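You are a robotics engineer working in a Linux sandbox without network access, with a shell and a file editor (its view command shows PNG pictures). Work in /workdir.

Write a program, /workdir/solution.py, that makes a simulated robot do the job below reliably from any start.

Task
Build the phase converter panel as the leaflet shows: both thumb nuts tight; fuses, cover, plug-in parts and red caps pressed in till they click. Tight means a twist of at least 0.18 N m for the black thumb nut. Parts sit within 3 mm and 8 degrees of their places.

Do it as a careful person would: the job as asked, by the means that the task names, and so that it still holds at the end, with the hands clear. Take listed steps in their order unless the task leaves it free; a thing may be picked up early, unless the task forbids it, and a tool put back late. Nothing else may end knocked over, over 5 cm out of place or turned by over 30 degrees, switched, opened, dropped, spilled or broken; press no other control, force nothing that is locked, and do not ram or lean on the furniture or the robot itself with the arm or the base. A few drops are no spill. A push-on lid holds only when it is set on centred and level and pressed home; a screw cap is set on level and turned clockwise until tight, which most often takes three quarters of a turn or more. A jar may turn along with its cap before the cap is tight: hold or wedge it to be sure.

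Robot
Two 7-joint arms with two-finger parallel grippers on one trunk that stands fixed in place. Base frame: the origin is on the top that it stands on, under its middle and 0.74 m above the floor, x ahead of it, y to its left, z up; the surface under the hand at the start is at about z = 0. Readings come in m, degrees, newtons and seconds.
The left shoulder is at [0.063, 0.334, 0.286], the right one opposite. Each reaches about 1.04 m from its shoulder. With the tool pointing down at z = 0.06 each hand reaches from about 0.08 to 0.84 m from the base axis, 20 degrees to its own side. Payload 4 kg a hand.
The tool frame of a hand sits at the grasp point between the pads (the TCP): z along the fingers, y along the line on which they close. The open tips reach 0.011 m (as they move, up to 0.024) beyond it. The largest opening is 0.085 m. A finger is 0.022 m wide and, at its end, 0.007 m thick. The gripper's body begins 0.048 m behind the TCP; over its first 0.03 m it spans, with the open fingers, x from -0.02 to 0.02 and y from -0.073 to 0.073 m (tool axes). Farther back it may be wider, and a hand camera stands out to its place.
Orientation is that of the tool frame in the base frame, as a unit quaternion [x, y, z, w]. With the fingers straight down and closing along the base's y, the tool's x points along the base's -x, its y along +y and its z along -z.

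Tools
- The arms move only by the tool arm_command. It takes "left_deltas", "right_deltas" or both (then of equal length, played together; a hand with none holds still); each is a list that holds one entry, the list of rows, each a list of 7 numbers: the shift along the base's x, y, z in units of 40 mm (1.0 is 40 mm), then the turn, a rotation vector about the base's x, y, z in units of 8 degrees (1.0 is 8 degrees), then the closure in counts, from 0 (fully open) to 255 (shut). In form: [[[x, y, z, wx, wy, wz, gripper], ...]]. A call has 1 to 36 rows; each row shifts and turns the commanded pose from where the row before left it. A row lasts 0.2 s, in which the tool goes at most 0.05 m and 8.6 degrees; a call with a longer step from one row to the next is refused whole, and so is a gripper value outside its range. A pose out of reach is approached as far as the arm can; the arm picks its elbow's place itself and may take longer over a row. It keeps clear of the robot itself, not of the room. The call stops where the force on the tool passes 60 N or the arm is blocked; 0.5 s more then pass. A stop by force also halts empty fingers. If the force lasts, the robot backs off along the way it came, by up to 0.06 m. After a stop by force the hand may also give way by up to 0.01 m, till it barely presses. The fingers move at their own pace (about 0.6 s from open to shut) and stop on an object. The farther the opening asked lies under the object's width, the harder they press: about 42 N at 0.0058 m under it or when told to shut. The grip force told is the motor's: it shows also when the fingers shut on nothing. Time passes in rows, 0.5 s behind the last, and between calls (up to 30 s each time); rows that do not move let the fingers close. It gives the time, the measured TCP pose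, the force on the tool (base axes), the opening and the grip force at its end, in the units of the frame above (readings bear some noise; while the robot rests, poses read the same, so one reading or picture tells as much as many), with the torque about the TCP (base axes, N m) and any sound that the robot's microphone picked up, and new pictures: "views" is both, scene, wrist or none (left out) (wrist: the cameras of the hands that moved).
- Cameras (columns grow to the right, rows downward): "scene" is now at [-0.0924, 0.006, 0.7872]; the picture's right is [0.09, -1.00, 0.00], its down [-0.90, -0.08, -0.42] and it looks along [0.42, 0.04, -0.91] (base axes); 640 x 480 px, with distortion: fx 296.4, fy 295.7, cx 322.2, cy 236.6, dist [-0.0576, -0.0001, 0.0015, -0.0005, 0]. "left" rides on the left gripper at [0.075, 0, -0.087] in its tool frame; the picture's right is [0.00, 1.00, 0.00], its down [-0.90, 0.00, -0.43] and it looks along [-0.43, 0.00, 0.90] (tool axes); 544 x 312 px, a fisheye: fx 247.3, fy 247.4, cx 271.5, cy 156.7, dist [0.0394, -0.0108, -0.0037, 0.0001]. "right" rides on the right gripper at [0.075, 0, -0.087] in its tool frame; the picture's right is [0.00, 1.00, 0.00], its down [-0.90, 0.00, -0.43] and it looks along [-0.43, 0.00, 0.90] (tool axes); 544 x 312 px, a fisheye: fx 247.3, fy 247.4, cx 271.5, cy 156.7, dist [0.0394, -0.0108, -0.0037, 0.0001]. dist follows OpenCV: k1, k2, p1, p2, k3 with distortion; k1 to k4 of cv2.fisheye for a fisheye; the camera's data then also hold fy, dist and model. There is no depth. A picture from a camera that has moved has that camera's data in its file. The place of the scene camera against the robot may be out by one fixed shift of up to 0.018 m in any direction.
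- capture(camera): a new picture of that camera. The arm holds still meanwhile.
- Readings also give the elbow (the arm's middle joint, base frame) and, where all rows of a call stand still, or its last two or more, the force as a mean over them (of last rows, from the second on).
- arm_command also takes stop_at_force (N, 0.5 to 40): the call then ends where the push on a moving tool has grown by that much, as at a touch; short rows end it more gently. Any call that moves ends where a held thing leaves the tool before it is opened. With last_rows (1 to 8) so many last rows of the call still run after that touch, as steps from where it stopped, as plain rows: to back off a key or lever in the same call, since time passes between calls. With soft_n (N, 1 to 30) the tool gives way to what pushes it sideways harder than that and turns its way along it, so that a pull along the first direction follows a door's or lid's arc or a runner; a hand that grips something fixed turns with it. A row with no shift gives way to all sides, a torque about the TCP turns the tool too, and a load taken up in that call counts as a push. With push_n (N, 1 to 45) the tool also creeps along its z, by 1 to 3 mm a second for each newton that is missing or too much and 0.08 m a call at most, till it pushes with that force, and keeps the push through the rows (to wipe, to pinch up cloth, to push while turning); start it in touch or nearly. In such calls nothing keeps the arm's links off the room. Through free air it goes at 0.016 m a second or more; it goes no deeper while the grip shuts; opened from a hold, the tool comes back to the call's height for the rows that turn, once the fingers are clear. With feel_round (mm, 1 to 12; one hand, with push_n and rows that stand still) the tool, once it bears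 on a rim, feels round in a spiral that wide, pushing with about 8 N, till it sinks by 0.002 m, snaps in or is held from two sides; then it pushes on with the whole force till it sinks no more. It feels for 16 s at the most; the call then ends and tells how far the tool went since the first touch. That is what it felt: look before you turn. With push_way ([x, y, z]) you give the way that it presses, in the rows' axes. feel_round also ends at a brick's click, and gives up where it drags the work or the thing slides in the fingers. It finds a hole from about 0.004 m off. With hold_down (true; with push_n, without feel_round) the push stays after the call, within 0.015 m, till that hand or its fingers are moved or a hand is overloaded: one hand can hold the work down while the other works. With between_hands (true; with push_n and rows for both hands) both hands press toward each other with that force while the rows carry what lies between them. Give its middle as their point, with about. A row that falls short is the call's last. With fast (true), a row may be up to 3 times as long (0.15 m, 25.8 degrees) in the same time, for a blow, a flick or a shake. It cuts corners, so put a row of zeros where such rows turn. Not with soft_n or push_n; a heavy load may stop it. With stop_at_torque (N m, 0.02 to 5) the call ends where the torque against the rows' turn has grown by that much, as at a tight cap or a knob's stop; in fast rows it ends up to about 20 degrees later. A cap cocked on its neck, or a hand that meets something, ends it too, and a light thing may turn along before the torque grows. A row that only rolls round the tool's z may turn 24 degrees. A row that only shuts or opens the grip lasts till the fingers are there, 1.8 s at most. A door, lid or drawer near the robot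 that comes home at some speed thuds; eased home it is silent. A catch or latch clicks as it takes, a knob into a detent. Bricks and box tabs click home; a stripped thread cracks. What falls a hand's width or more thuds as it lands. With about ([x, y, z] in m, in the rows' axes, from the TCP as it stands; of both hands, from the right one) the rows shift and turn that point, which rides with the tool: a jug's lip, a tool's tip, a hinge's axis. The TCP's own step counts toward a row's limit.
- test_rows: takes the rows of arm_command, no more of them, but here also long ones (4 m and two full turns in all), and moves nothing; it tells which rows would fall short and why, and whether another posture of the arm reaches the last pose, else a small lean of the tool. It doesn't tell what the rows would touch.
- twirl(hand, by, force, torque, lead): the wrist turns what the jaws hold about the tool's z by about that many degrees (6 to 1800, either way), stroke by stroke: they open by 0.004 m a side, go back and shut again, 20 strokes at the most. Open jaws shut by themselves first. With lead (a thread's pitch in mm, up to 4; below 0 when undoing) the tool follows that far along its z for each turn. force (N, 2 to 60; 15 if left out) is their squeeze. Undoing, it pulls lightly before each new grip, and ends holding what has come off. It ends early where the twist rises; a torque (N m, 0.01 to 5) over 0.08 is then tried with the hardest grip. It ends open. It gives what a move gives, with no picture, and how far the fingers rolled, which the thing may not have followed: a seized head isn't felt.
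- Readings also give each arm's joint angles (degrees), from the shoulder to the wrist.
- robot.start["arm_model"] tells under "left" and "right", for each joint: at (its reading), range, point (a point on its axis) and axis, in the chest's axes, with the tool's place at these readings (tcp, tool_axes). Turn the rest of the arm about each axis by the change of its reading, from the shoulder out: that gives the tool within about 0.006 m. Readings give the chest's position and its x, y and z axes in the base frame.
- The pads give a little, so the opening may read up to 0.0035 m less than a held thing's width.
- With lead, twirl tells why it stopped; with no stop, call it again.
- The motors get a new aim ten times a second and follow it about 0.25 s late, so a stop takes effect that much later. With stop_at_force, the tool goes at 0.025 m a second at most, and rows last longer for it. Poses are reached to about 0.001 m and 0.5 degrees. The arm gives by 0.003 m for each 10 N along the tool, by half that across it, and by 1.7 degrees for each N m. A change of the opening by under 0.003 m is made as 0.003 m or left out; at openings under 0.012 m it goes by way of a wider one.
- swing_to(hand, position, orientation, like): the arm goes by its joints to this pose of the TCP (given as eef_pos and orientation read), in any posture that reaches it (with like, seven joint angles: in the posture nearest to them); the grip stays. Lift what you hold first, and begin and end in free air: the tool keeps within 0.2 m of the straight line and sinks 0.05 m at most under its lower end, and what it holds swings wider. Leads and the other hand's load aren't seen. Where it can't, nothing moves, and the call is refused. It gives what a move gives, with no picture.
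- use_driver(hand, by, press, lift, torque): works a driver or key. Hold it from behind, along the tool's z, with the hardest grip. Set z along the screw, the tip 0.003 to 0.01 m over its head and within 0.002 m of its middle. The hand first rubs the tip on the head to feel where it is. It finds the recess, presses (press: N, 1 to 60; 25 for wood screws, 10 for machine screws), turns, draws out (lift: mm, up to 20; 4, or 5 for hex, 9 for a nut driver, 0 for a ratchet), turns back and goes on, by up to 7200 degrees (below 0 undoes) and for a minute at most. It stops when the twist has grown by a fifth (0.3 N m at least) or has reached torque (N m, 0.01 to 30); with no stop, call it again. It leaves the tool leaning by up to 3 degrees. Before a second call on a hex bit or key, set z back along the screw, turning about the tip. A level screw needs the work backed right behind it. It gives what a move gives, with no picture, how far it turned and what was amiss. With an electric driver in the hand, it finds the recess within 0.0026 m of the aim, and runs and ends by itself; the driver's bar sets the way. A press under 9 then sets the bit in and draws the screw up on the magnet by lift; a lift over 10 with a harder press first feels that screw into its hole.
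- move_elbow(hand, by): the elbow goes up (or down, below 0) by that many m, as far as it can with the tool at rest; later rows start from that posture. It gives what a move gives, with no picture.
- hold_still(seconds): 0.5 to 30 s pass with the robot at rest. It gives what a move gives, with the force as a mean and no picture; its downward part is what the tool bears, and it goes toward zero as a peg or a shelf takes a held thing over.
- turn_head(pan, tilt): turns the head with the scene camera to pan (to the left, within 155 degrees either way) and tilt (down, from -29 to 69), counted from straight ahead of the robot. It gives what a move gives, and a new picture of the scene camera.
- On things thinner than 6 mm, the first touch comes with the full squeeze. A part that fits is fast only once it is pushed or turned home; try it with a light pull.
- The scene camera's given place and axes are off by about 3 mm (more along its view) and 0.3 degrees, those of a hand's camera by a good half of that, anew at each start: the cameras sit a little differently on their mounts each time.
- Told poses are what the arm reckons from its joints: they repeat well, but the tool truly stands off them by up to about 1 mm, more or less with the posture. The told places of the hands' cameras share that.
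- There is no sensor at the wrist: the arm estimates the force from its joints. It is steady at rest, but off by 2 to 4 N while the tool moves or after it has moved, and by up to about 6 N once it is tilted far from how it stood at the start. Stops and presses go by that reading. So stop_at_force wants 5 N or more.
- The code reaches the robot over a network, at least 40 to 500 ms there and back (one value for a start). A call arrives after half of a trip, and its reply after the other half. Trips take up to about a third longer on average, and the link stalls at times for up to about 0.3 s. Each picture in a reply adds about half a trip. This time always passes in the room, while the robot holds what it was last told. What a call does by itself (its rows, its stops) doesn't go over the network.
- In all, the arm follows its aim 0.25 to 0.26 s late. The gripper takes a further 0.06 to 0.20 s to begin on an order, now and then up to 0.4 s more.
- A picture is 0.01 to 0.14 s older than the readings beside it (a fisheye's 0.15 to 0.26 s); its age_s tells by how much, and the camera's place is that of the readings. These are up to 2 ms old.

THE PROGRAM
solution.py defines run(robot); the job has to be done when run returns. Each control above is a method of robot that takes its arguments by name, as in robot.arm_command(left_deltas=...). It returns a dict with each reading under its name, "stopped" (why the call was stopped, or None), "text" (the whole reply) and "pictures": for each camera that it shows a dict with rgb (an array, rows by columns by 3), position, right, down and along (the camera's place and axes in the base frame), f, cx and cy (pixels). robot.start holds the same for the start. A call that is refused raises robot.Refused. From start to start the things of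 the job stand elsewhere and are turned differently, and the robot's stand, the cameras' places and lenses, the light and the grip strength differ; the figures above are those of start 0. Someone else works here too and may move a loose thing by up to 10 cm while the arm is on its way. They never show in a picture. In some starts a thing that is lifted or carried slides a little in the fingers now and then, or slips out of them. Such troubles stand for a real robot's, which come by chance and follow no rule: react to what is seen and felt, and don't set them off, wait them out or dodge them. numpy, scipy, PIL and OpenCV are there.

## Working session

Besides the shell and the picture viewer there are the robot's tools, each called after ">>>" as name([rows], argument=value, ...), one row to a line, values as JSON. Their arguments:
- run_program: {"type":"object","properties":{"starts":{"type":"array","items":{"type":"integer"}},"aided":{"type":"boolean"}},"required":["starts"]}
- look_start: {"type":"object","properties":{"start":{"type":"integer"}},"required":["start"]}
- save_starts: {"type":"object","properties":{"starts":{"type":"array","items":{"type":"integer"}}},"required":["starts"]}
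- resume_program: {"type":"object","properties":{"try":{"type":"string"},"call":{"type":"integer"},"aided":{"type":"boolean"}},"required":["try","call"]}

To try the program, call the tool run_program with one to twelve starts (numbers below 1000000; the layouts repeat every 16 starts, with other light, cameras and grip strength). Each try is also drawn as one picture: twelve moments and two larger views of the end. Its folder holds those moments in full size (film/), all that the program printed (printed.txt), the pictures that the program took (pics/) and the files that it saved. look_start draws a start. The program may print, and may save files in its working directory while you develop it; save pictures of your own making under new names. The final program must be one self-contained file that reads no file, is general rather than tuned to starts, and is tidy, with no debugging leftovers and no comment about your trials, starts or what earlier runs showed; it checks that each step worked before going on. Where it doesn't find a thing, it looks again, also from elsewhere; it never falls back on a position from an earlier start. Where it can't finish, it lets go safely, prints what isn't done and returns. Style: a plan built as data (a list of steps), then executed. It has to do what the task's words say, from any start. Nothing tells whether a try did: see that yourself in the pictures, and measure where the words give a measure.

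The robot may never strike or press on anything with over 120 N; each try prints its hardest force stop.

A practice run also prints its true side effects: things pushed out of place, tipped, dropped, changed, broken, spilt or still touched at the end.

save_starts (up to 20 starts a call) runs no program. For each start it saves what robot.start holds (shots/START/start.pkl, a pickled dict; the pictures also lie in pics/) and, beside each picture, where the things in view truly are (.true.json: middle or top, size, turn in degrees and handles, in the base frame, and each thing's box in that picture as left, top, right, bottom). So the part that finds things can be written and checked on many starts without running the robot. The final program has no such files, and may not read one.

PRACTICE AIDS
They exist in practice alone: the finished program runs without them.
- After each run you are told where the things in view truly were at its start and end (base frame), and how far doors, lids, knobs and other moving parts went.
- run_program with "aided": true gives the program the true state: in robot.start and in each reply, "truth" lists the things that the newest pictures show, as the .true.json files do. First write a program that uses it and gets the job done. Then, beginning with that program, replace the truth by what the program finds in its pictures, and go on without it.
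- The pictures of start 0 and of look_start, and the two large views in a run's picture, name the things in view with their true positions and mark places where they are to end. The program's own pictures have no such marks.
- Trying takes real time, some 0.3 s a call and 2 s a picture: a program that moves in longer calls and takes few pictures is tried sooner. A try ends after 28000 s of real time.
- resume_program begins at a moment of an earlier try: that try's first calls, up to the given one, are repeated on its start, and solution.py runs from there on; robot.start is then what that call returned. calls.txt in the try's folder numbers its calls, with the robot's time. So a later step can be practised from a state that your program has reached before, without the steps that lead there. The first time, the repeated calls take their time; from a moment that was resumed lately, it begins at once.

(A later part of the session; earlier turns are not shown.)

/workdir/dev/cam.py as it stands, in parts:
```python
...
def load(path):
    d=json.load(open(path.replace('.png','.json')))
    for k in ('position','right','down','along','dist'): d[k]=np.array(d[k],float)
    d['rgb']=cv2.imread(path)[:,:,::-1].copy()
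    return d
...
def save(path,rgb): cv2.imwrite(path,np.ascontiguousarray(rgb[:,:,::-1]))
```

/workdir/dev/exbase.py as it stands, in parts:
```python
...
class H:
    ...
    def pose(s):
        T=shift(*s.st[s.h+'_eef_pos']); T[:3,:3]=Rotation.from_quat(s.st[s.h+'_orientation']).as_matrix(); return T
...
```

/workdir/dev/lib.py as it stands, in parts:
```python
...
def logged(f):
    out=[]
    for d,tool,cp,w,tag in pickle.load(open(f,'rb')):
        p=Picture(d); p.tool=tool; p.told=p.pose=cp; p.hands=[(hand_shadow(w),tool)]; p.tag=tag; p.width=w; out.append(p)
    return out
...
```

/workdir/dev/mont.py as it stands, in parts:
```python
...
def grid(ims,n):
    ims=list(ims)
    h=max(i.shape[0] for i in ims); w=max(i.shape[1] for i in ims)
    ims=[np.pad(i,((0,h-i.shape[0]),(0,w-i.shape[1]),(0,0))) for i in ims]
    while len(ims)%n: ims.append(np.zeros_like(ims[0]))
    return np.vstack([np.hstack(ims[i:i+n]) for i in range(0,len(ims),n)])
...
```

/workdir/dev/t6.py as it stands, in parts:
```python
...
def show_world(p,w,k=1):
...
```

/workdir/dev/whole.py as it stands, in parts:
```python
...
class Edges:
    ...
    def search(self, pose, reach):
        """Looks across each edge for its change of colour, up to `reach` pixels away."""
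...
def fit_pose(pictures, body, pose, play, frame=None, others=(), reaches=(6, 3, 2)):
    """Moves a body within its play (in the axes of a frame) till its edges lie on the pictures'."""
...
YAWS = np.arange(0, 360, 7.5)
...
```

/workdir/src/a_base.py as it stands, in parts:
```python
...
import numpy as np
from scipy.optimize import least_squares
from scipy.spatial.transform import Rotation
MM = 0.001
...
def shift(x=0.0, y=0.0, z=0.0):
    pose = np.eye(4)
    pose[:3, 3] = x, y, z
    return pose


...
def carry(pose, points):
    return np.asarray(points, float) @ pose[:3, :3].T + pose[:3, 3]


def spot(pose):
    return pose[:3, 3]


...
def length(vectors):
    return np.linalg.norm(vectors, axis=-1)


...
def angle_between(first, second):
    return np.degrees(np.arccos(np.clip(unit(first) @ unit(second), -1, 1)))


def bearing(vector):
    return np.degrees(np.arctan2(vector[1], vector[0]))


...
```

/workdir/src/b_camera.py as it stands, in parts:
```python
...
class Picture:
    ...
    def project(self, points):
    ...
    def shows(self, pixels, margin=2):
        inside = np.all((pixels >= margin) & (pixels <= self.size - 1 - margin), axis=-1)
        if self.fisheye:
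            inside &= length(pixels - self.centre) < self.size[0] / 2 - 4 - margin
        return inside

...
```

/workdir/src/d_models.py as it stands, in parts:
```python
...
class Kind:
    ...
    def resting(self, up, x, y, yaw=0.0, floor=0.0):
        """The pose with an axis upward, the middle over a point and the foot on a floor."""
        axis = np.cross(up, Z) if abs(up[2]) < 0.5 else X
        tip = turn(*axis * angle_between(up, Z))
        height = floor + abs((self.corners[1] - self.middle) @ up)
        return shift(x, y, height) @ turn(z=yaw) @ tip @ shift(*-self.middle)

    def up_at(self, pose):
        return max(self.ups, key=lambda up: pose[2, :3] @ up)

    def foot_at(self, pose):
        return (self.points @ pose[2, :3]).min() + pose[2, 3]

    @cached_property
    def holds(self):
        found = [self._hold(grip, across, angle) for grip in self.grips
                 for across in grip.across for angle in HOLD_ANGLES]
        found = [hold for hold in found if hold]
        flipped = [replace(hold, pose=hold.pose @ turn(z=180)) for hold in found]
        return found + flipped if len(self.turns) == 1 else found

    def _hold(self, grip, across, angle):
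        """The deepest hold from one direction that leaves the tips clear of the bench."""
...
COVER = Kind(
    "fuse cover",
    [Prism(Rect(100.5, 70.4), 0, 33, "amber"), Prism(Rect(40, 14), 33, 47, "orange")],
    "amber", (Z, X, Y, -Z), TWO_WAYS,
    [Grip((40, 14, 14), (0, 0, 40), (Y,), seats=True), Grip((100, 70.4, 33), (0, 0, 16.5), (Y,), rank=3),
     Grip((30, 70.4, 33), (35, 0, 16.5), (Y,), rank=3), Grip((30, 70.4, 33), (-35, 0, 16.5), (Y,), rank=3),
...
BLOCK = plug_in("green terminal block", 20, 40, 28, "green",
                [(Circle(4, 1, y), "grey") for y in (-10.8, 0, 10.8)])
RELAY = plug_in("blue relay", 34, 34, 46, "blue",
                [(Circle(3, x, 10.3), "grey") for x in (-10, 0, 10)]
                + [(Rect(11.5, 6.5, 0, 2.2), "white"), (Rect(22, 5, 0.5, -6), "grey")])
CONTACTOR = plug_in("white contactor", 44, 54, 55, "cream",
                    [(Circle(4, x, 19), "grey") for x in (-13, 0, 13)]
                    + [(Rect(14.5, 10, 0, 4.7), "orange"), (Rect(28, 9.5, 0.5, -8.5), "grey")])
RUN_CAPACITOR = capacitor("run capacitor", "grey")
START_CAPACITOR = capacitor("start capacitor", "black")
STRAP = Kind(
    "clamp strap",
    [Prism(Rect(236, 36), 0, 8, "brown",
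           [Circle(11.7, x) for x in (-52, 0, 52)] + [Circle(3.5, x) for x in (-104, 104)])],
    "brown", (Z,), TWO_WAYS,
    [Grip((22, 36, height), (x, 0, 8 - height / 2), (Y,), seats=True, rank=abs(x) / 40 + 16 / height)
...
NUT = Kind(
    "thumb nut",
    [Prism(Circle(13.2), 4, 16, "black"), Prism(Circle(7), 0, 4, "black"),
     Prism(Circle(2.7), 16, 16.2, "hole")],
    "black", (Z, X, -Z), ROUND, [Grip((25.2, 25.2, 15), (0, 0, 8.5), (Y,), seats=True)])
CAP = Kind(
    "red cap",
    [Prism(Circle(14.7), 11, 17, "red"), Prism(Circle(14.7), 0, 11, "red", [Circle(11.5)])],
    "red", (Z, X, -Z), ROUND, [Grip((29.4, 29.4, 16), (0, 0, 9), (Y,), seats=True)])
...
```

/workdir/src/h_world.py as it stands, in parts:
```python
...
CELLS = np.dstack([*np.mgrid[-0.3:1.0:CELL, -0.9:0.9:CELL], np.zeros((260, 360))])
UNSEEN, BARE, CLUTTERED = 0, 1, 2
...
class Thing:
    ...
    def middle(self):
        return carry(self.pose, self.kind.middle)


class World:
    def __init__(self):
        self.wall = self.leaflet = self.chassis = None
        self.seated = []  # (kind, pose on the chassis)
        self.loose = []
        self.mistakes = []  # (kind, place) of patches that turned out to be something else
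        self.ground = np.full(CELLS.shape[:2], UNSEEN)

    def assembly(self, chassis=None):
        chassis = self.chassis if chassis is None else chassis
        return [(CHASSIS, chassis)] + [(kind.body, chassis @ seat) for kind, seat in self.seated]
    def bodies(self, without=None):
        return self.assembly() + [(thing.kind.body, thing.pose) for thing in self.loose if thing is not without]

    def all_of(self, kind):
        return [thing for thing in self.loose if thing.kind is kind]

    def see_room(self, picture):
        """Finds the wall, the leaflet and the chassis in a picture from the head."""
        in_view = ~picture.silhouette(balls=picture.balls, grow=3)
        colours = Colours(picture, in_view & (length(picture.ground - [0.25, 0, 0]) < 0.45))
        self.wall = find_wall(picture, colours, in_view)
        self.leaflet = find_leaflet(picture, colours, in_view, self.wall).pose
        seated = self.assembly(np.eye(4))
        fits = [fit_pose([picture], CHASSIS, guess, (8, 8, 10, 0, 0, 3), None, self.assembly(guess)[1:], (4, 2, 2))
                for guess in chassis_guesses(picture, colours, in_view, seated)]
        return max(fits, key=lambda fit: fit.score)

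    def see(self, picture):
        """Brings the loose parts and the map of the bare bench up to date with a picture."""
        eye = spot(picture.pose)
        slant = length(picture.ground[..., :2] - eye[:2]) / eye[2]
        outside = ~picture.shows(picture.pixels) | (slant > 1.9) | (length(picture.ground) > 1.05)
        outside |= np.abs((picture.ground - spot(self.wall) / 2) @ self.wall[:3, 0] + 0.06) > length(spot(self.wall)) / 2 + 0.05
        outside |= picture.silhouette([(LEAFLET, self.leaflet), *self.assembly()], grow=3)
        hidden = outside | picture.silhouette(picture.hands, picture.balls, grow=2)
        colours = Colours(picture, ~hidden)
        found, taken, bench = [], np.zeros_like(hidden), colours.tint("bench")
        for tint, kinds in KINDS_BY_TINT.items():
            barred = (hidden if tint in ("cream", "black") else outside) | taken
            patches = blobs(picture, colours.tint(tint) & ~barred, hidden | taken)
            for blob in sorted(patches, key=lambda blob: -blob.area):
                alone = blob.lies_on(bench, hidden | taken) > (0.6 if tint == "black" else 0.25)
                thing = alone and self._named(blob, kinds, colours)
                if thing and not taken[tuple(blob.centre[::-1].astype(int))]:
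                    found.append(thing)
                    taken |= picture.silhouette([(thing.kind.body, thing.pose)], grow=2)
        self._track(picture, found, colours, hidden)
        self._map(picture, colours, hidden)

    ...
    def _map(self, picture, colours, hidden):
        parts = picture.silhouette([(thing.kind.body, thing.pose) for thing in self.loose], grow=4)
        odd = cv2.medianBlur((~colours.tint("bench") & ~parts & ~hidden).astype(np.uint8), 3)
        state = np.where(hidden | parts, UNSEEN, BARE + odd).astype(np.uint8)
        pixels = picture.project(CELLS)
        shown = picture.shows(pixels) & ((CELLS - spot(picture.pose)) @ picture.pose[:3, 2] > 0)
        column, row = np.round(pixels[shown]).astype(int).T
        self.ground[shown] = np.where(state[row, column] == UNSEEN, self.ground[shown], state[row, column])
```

View /workdir/pics/a.png

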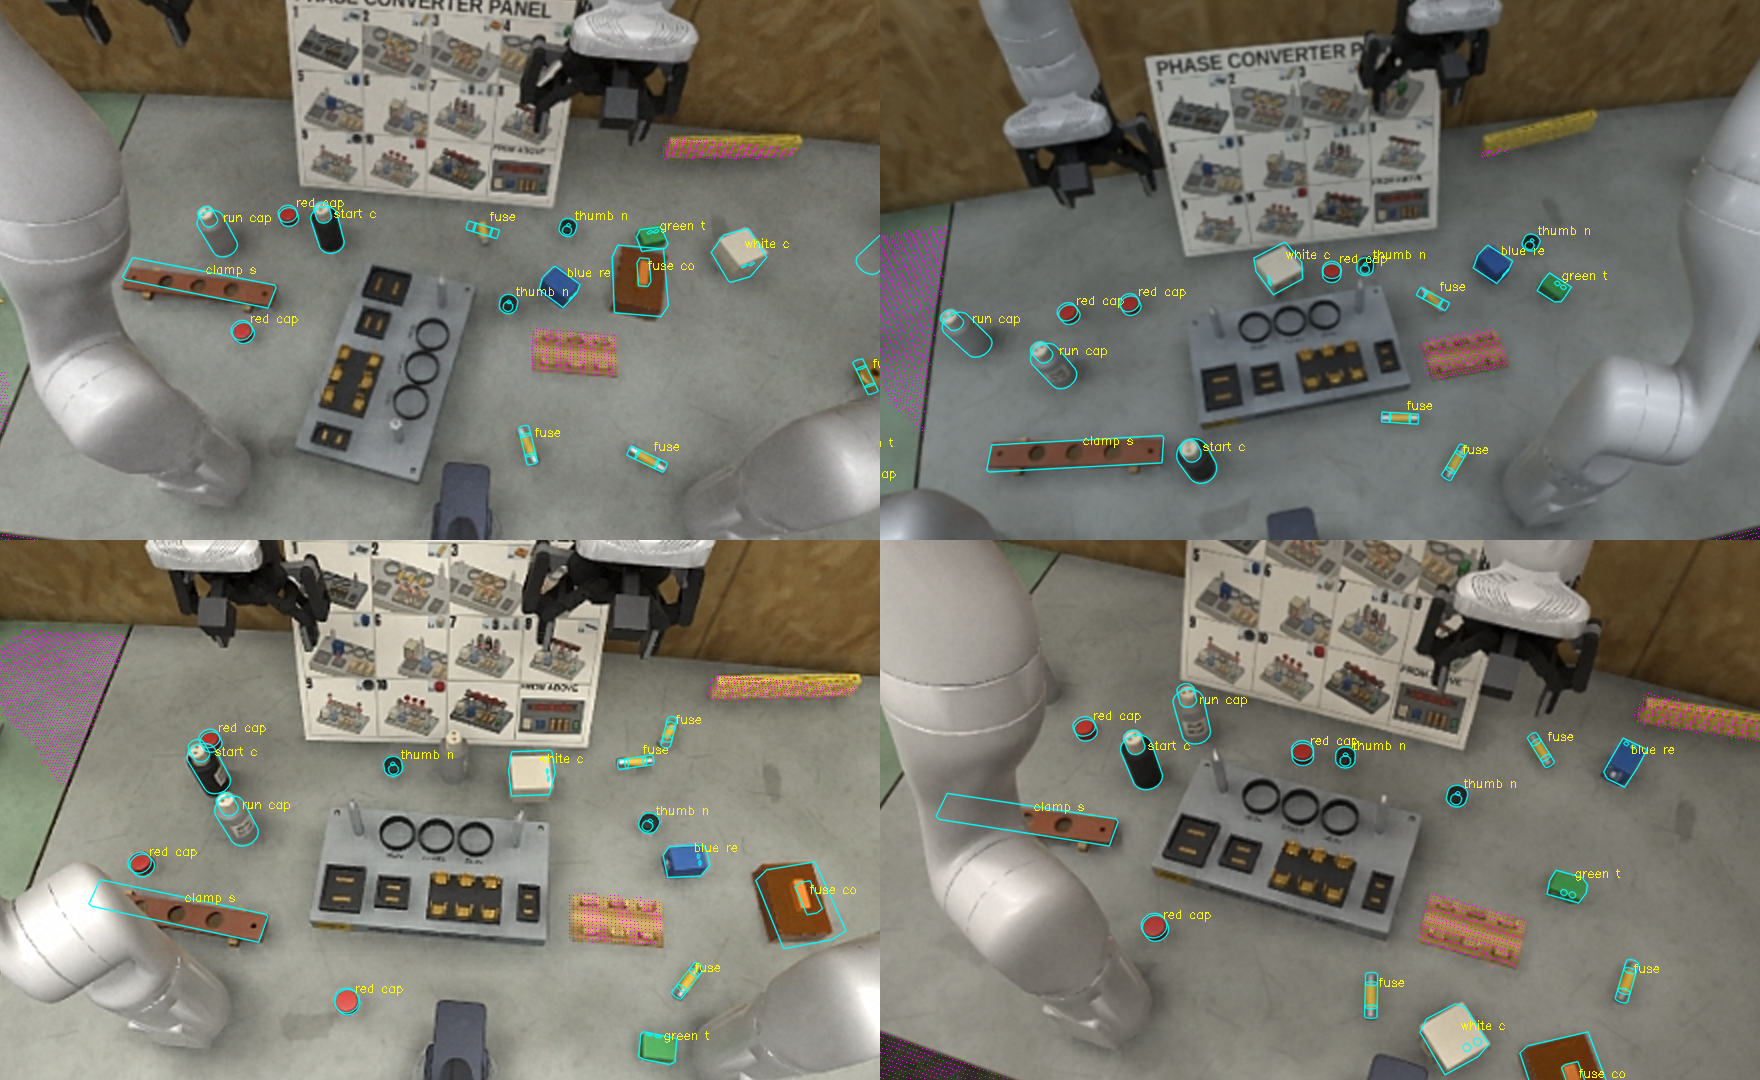

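```bash
cd /workdir
sed -i 's/^from scipy.optimize import least_squares/from scipy.optimize import least_squares\nfrom scipy.spatial import cKDTree/' src/a_base.py
python - <<'E'
s=open('/workdir/src/h_world.py').read()
s=s.replace('''        self.ground = np.full(CELLS.shape[:2], UNSEEN)

''','''        self.ground = np.full(CELLS.shape[:2], UNSEEN)
        self.searched = np.zeros(CELLS.shape[:2], bool)  # where even a tall part would have shown

''')
s=s.replace('''        outside = ~picture.shows(picture.pixels) | (slant > 1.9) | (length(picture.ground) > 1.05)
        outside |= np.abs((picture.ground - spot(self.wall) / 2) @ self.wall[:3, 0] + 0.06) > length(spot(self.wall)) / 2 + 0.05
''','''        outside = ~picture.shows(picture.pixels) | (slant > 1.9) | ~self.on_bench(picture.ground)
''')
s=s.replace('''    def see_room(''','''    def on_bench(self, points):
        ahead = points @ self.wall[:3, 0]
        return (ahead > -0.11) & (ahead < length(spot(self.wall)) - 0.01) & (length(points) < 1.05)

    def see_room(''')
a=s.index("        pixels = picture.project(CELLS)")
s=s[:a]+'''        seen = picture.read_at(state, CELLS)
        self.ground = np.where(seen == UNSEEN, self.ground, seen)
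        self.searched |= picture.read_at(~hidden, CELLS) & picture.read_at(~hidden, CELLS + 0.08 * Z)

    def measure(self, thing, pictures):
        """Fits a part to close pictures of it in each way that it could lie; gives the best fit."""
        kind, others = thing.kind, self.bodies(thing)
        others = [(body, pose) for body, pose in others if length(spot(pose) - thing.middle) < 0.2]

        def fitted(starts, reaches):
            return [fit_pose(pictures, kind.body, start, (5, 5, 0.3, 0, 0, 6), shift(*carry(start, kind.middle)),
                             others, reaches) for start in starts]

        fits = fitted([thing.pose, *thing.guesses], (6, 3, 2))
        if max(fit.score for fit in fits) < 0.5:
            fits += fitted([kind.resting(up, *thing.middle[:2], yaw) for up in kind.ups
                            for yaw in (YAWS[:1] if kind.round and abs(up[2]) else YAWS[::3])], (10, 5, 3, 2))
        best = max(fits, key=lambda fit: fit.evidence)
        if len(kind.turns) == 1:
            fits = fitted(kind.look_alikes(best.pose), (3, 2))
            best = max(fits, key=lambda fit: fit.evidence)
        rivals = [fit.evidence for fit in fits if angle_between(fit.pose[:3, 2], best.pose[:3, 2]) > 45]
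        thing.lead = best.evidence - max(rivals, default=-np.inf)
        return best


'''
open('/workdir/src/h_world.py','w').write(s)
s=open('/workdir/src/b_camera.py').read()
s=s.replace('''    @cached_property
    def pixels''','''    def read_at(self, image, points):
        """An image's values where points show in it; 0 for those out of view."""
        pixels = self.project(points)
        shown = self.shows(pixels) & ((points - spot(self.pose)) @ self.pose[:3, 2] > 0)
        column, row = np.moveaxis(np.round(pixels * shown[..., None]).astype(int), -1, 0)
        return image[row, column] * shown

    @cached_property
    def pixels''')
open('/workdir/src/b_camera.py','w').write(s)
s=open('/workdir/src/d_models.py').read()
s=s.replace('''    def foot_at(''','''    def look_alikes(self, pose):
        """The poses in which the part fills about the same block as in the given one."""
        size, centred = np.ptp(self.corners, axis=0), pose @ shift(*self.middle)
        floor = self.foot_at(pose)
        found = []
        for quarter in np.round(Rotation.create_group("O").as_matrix()):
            if np.abs(np.abs(quarter) @ size - size).max() < 7 * MM:
                other = centred.copy()
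                other[:3, :3] = centred[:3, :3] @ quarter
                other = other @ shift(*-self.middle)
                found.append(shift(z=floor - self.foot_at(other)) @ other)
        return found

    def foot_at(''')
open('/workdir/src/d_models.py','w').write(s)
E
cat > dev/t7.py <<'E'
from t6 import *
import re
def world_for(s):
    w=World(); w.wall,w.leaflet,w.chassis,_=pickle.load(open(f'/workdir/dev/w{s%16}.pkl','rb')); return w
sel=[('010_start8/right',[(4,COVER),(9,BLOCK),(10,BLOCK),(11,BLOCK),(12,RELAY),(13,RELAY),(14,RELAY),(15,CONTACTOR),(16,CONTACTOR),(17,CONTACTOR)]),('011_start8/right',[(0,BLOCK),(3,BLOCK),(8,RELAY),(11,RELAY)]),('012_start8/right',[(0,CONTACTOR),(1,CONTACTOR),(4,CONTACTOR)]),
('012_start8/left',[(4,RUN_CAPACITOR),(9,START_CAPACITOR),(14,RUN_CAPACITOR)]),('013_start11/left',[(4,RUN_CAPACITOR),(8,START_CAPACITOR),(12,RUN_CAPACITOR),(13,RUN_CAPACITOR),(17,STRAP),(19,STRAP)]),('014_start11/right',[(4,STRAP),(10,NUT),(16,NUT),(22,CAP)])]
ims=[]
for f,ix in sel:
    L=logged(f'/workdir/runs/{f}.pkl'); s=int(re.search(r'start(\d+)',f)[1])
    for i,k in ix:
        p=L[i]; w=world_for(s); t=time.time(); w.see(p); t1=time.time(); c=w.all_of(k); ims.append(show_world(p,w)[::-1,::-1][:,72:472])
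        if not c: print(f,i,k.name,'NOT SEEN',[x.kind.name for x in w.loose]); continue
        x=min(c,key=lambda x:length(x.middle[:2]-spot(p.tool)[:2])); fit=w.measure(x,[p])
        print(f[:3],i,k.name[:9],'blur',round(x.blur/MM,1),len(x.guesses),'score %.2f w %.0f lead %.1f'%(fit.score,fit.weight,x.lead),np.round((carry(fit.pose,k.middle)-x.middle)/MM,1),'up',k.up_at(fit.pose),'z',round(bearing(fit.pose[:3,2])),'x',round(bearing(fit.pose[:3,0])),'t %.2f %.2f'%(t1-t,time.time()-t1))
save('/workdir/pics/a.png',grid(ims,5))
E
cd dev; python t7.py
```

```text
010 4 fuse cove blur 3.8 3 score 0.80 w 211 lead 167.1 [0.  0.1 0.1] up [0. 0. 1.] z 55 x 2 t 0.11 0.03
010 9 green ter blur 2.1 45 score 0.85 w 66 lead 6.5 [-2.3  2.   0.1] up [1. 0. 0.] z 41 x -76 t 0.09 0.23
010 10 green ter blur 2.6 31 score 0.91 w 77 lead 18.1 [-0.1  0.4 -0. ] up [1. 0. 0.] z 40 x 24 t 0.09 0.17
010 11 green ter blur 2.4 51 score 0.79 w 72 lead 10.7 [ 1.7 -1.2  0. ] up [1. 0. 0.] z 40 x 128 t 0.09 0.25
010 12 blue rela blur 2.1 16 score 0.95 w 178 lead 27.1 [ 0.5 -0.4 -0.1] up [0. 1. 0.] z 64 x 154 t 0.09 0.15
010 13 blue rela blur 2.7 28 score 0.91 w 124 lead 1.1 [-0.2  0.  -0.1] up [0. 1. 0.] z 64 x 154 t 0.08 0.22
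010 14 blue rela blur 2.6 16 score 0.90 w 174 lead 30.2 [ 2.4 -2.7  0.1] up [1. 0. 0.] z -116 x 167 t 0.09 0.14
010 15 white con blur 2.0 49 score 0.94 w 99 lead 1.0 [-3.4  1.9 -0.4] up [1. 0. 0.] z -106 x -7 t 0.08 0.33
010 16 white con blur 2.1 51 score 0.80 w 138 lead 1.9 [ 0.3  0.4 -0.4] up [1. 0. 0.] z -106 x 86 t 0.08 0.33
010 17 white con blur 2.1 54 score 0.90 w 98 lead 2.9 [ 2.5 -0.9 -0.9] up [1. 0. 0.] z 74 x 149 t 0.10 0.35
011 0 green ter blur 4.3 32 score 0.82 w 115 lead 3.3 [ 0.9  3.4 -0.1] up [1. 0. 0.] z 89 x -86 t 0.07 0.18
011 3 green ter blur 2.1 12 score 0.78 w 121 lead 4.8 [-0.4 -0.4  0. ] up [0. 0. 1.] z -158 x 90 t 0.07 0.08
011_start8/right 8 blue relay NOT SEEN []
011 11 blue rela blur 1.8 16 score 0.94 w 126 lead 5.9 [-0.1 -0.2 -0. ] up [-0. -0. -1.] z 81 x -180 t 0.06 0.13
012 0 white con blur 2.0 39 score 0.90 w 161 lead 15.2 [-1.4 -5.5 -0.3] up [1. 0. 0.] z -106 x 60 t 0.07 0.29
012_start8/right 1 white contactor NOT SEEN []
012 4 white con blur 1.7 29 score 0.84 w 176 lead 32.7 [-0.8 -0.6 -1.1] up [0. 0. 1.] z -152 x 88 t 0.07 0.22
012 4 run capac blur 1.4 1 score 0.51 w 105 lead 20.9 [ 0.2 -0.4 -0.1] up [0. 0. 1.] z 75 x -1 t 0.07 0.12
012 9 start cap blur 1.9 13 score 0.88 w 135 lead 79.4 [-0.  -0.6 -0. ] up [0. 0. 1.] z 55 x 0 t 0.09 0.07
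012 14 run capac blur 1.7 5 score 0.46 w 105 lead 17.3 [-0.1 -0.5 -0.1] up [0. 0. 1.] z 152 x 1 t 0.07 0.16
013 4 run capac blur 1.3 1 score 0.52 w 105 lead inf [-0.1 -0.3 -0.1] up [0. 0. 1.] z 93 x 0 t 0.08 0.01
013 8 start cap blur 1.4 1 score 0.82 w 135 lead inf [ 0.2 -0.4 -0. ] up [0. 0. 1.] z 61 x 0 t 0.07 0.01
013 12 run capac blur 1.4 1 score 0.56 w 105 lead inf [ 0.2 -0.4 -0.1] up [0. 0. 1.] z 142 x 1 t 0.07 0.01
013 13 run capac blur 1.5 1 score 0.54 w 105 lead inf [-0.  -0.8 -0.1] up [0. 0. 1.] z 118 x 0 t 0.07 0.01
013 17 clamp str blur 2.5 2 score 0.60 w 247 lead inf [ 1.8 -1.1  0.2] up [0. 0. 1.] z 111 x -68 t 0.08 0.03
013 19 clamp str blur 2.4 2 score 0.61 w 247 lead inf [ 0.9 -1.2  0.2] up [0. 0. 1.] z 112 x -68 t 0.08 0.03
014 4 clamp str blur 3.2 4 score 0.64 w 290 lead inf [-0.9  3.   0.3] up [0. 0. 1.] z -67 x -68 t 0.07 0.05
014 10 thumb nut blur 1.9 10 score 0.84 w 58 lead 7.3 [0.4 0.2 0. ] up [0. 0. 1.] z 3 x 0 t 0.08 0.06
014 16 thumb nut blur 1.7 10 score 0.82 w 58 lead 7.7 [0.  0.1 0. ] up [0. 0. 1.] z -159 x 0 t 0.08 0.05
014 22 red cap blur 1.7 14 score 0.88 w 73 lead 5.2 [-0.  -0.2 -0.1] up [0. 0. 1.] z 103 x -1 t 0.07 0.07
```

```bash
cd /workdir; ls -la . src dev runs; wc -l src/*.py; cat mk.sh
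```

```text
.:
total 72
drwxr-xr-x  8 agent agent  4096 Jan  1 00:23 .
drwxr-xr-x 22 root  root   4096 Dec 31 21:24 ..
drwxr-xr-x  2 agent agent  4096 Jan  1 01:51 dev
-rwxr-xr-x  1 agent agent   119 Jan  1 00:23 mk.sh
drwxr-xr-x  2 agent agent  4096 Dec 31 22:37 pics
drwxr-xr-x 15 agent agent  4096 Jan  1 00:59 runs
drwxr-xr-x 18 agent agent  4096 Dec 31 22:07 shots
-rw-r--r--  1 agent agent 30216 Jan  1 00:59 solution.py
drwxr-xr-x  2 agent agent  4096 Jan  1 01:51 src
drwxr-xr-x  3 agent agent  4096 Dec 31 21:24 start0

dev:
total 268
drwxr-xr-x 2 agent agent  4096 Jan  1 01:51 .
drwxr-xr-x 8 agent agent  4096 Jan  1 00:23 ..
-rw-r--r-- 1 agent agent  2748 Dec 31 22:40 ba.py
-rw-r--r-- 1 agent agent  2104 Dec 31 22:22 cam.py
-rw-r--r-- 1 agent agent  1620 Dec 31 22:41 chas.pkl
-rw-r--r-- 1 agent agent  2071 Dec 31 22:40 chas.py
-rw-r--r-- 1 agent agent  1726 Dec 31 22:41 chas1.0.pkl
-rw-r--r-- 1 agent agent  1726 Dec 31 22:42 chas1.6.pkl
-rw-r--r-- 1 agent agent  1726 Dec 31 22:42 chas2.2.pkl
-rw-r--r-- 1 agent agent  1436 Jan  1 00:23 e1.py
-rw-r--r-- 1 agent agent  1893 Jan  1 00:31 e2.py
-rw-r--r-- 1 agent agent  2836 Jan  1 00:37 e3.py
-rw-r--r-- 1 agent agent  4078 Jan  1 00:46 e4.py
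-rw-r--r-- 1 agent agent  3173 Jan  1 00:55 e5.py
-rw-r--r-- 1 agent agent  3242 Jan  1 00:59 e6.py
-rw-r--r-- 1 agent agent  2932 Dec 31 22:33 ex.py
-rw-r--r-- 1 agent agent  4314 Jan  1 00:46 exbase.py
-rw-r--r-- 1 agent agent  3074 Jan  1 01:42 lib.py
-rw-r--r-- 1 agent agent   278 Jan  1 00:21 m0r.pkl
-rw-r--r-- 1 agent agent  1346 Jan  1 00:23 models0.py
-rw-r--r-- 1 agent agent  1370 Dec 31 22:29 mont.py
-rw-r--r-- 1 agent agent  2152 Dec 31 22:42 o1
-rw-r--r-- 1 agent agent  2148 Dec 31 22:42 o2
-rw-r--r-- 1 agent agent   850 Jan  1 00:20 parts.py
-rw-r--r-- 1 agent agent  1239 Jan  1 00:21 parts2.py
-rw-r--r-- 1 agent agent  1838 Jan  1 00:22 parts3.py
-rw-r--r-- 1 agent agent   921 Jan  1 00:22 plugs.pkl
-rw-r--r-- 1 agent agent  1552 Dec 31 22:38 sweep.py
-rw-r--r-- 1 agent agent   608 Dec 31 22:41 t1.py
-rw-r--r-- 1 agent agent   789 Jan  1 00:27 t2.py
-rw-r--r-- 1 agent agent  1260 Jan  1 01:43 t3.py
-rw-r--r-- 1 agent agent   788 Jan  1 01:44 t4.py
-rw-r--r-- 1 agent agent  1456 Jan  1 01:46 t5.py
-rw-r--r-- 1 agent agent  2044 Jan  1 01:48 t6.py
-rw-r--r-- 1 agent agent  1481 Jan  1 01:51 t7.py
-rw-r--r-- 1 agent agent   570 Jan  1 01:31 top.py
-rw-r--r-- 1 agent agent   761 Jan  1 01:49 w0.pkl
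-rw-r--r-- 1 agent agent   761 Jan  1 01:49 w1.pkl
-rw-r--r-- 1 agent agent   761 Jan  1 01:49 w10.pkl
-rw-r--r-- 1 agent agent   761 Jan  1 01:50 w11.pkl
-rw-r--r-- 1 agent agent   761 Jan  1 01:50 w12.pkl
-rw-r--r-- 1 agent agent   761 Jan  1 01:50 w13.pkl
-rw-r--r-- 1 agent agent   761 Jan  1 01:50 w14.pkl
-rw-r--r-- 1 agent agent   761 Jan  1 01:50 w15.pkl
-rw-r--r-- 1 agent agent   761 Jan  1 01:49 w2.pkl
-rw-r--r-- 1 agent agent   761 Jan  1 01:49 w3.pkl
-rw-r--r-- 1 agent agent   761 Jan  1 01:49 w4.pkl
-rw-r--r-- 1 agent agent   761 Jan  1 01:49 w5.pkl
-rw-r--r-- 1 agent agent   761 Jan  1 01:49 w6.pkl
-rw-r--r-- 1 agent agent   761 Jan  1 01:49 w7.pkl
-rw-r--r-- 1 agent agent   761 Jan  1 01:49 w8.pkl
-rw-r--r-- 1 agent agent   761 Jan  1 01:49 w9.pkl
-rw-r--r-- 1 agent agent 56609 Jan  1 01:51 whole.py

runs:
total 60
drwxr-xr-x 15 agent agent 4096 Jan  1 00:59 .
drwxr-xr-x  8 agent agent 4096 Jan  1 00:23 ..
drwxr-xr-x  3 agent agent 4096 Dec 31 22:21 002_start3
drwxr-xr-x  4 agent agent 4096 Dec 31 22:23 003_start3
drwxr-xr-x  4 agent agent 4096 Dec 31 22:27 004_start3
drwxr-xr-x  4 agent agent 4096 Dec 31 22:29 005_start3
drwxr-xr-x  4 agent agent 4096 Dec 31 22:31 006_start3
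drwxr-xr-x  4 agent agent 4096 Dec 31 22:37 007_start13
drwxr-xr-x  4 agent agent 4096 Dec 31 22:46 008_start0
drwxr-xr-x  4 agent agent 4096 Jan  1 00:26 009_start8
drwxr-xr-x  4 agent agent 4096 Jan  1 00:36 010_start8
drwxr-xr-x  4 agent agent 4096 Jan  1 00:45 011_start8
drwxr-xr-x  4 agent agent 4096 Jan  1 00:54 012_start8
drwxr-xr-x  4 agent agent 4096 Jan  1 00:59 013_start11
drwxr-xr-x  4 agent agent 4096 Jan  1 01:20 014_start11

src:
total 72
drwxr-xr-x 2 agent agent  4096 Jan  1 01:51 .
drwxr-xr-x 8 agent agent  4096 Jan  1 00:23 ..
-rw-r--r-- 1 agent agent  2615 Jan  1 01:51 a_base.py
-rw-r--r-- 1 agent agent  8098 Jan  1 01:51 b_camera.py
-rw-r--r-- 1 agent agent  7831 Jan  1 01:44 c_solids.py
-rw-r--r-- 1 agent agent 11330 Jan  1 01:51 d_models.py
-rw-r--r-- 1 agent agent  6894 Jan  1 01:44 e_fit.py
-rw-r--r-- 1 agent agent  4086 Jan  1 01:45 f_kinematics.py
-rw-r--r-- 1 agent agent  7281 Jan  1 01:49 g_find.py
-rw-r--r-- 1 agent agent  8474 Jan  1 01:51 h_world.py
   92 src/a_base.py
  161 src/b_camera.py
  154 src/c_solids.py
  236 src/d_models.py
  136 src/e_fit.py
   77 src/f_kinematics.py
  130 src/g_find.py
  152 src/h_world.py
 1138 total
#!/bin/bash
cd /workdir; cat src/*.py "$@" > solution.py; python -c "import ast;ast.parse(open('solution.py').read())"
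```

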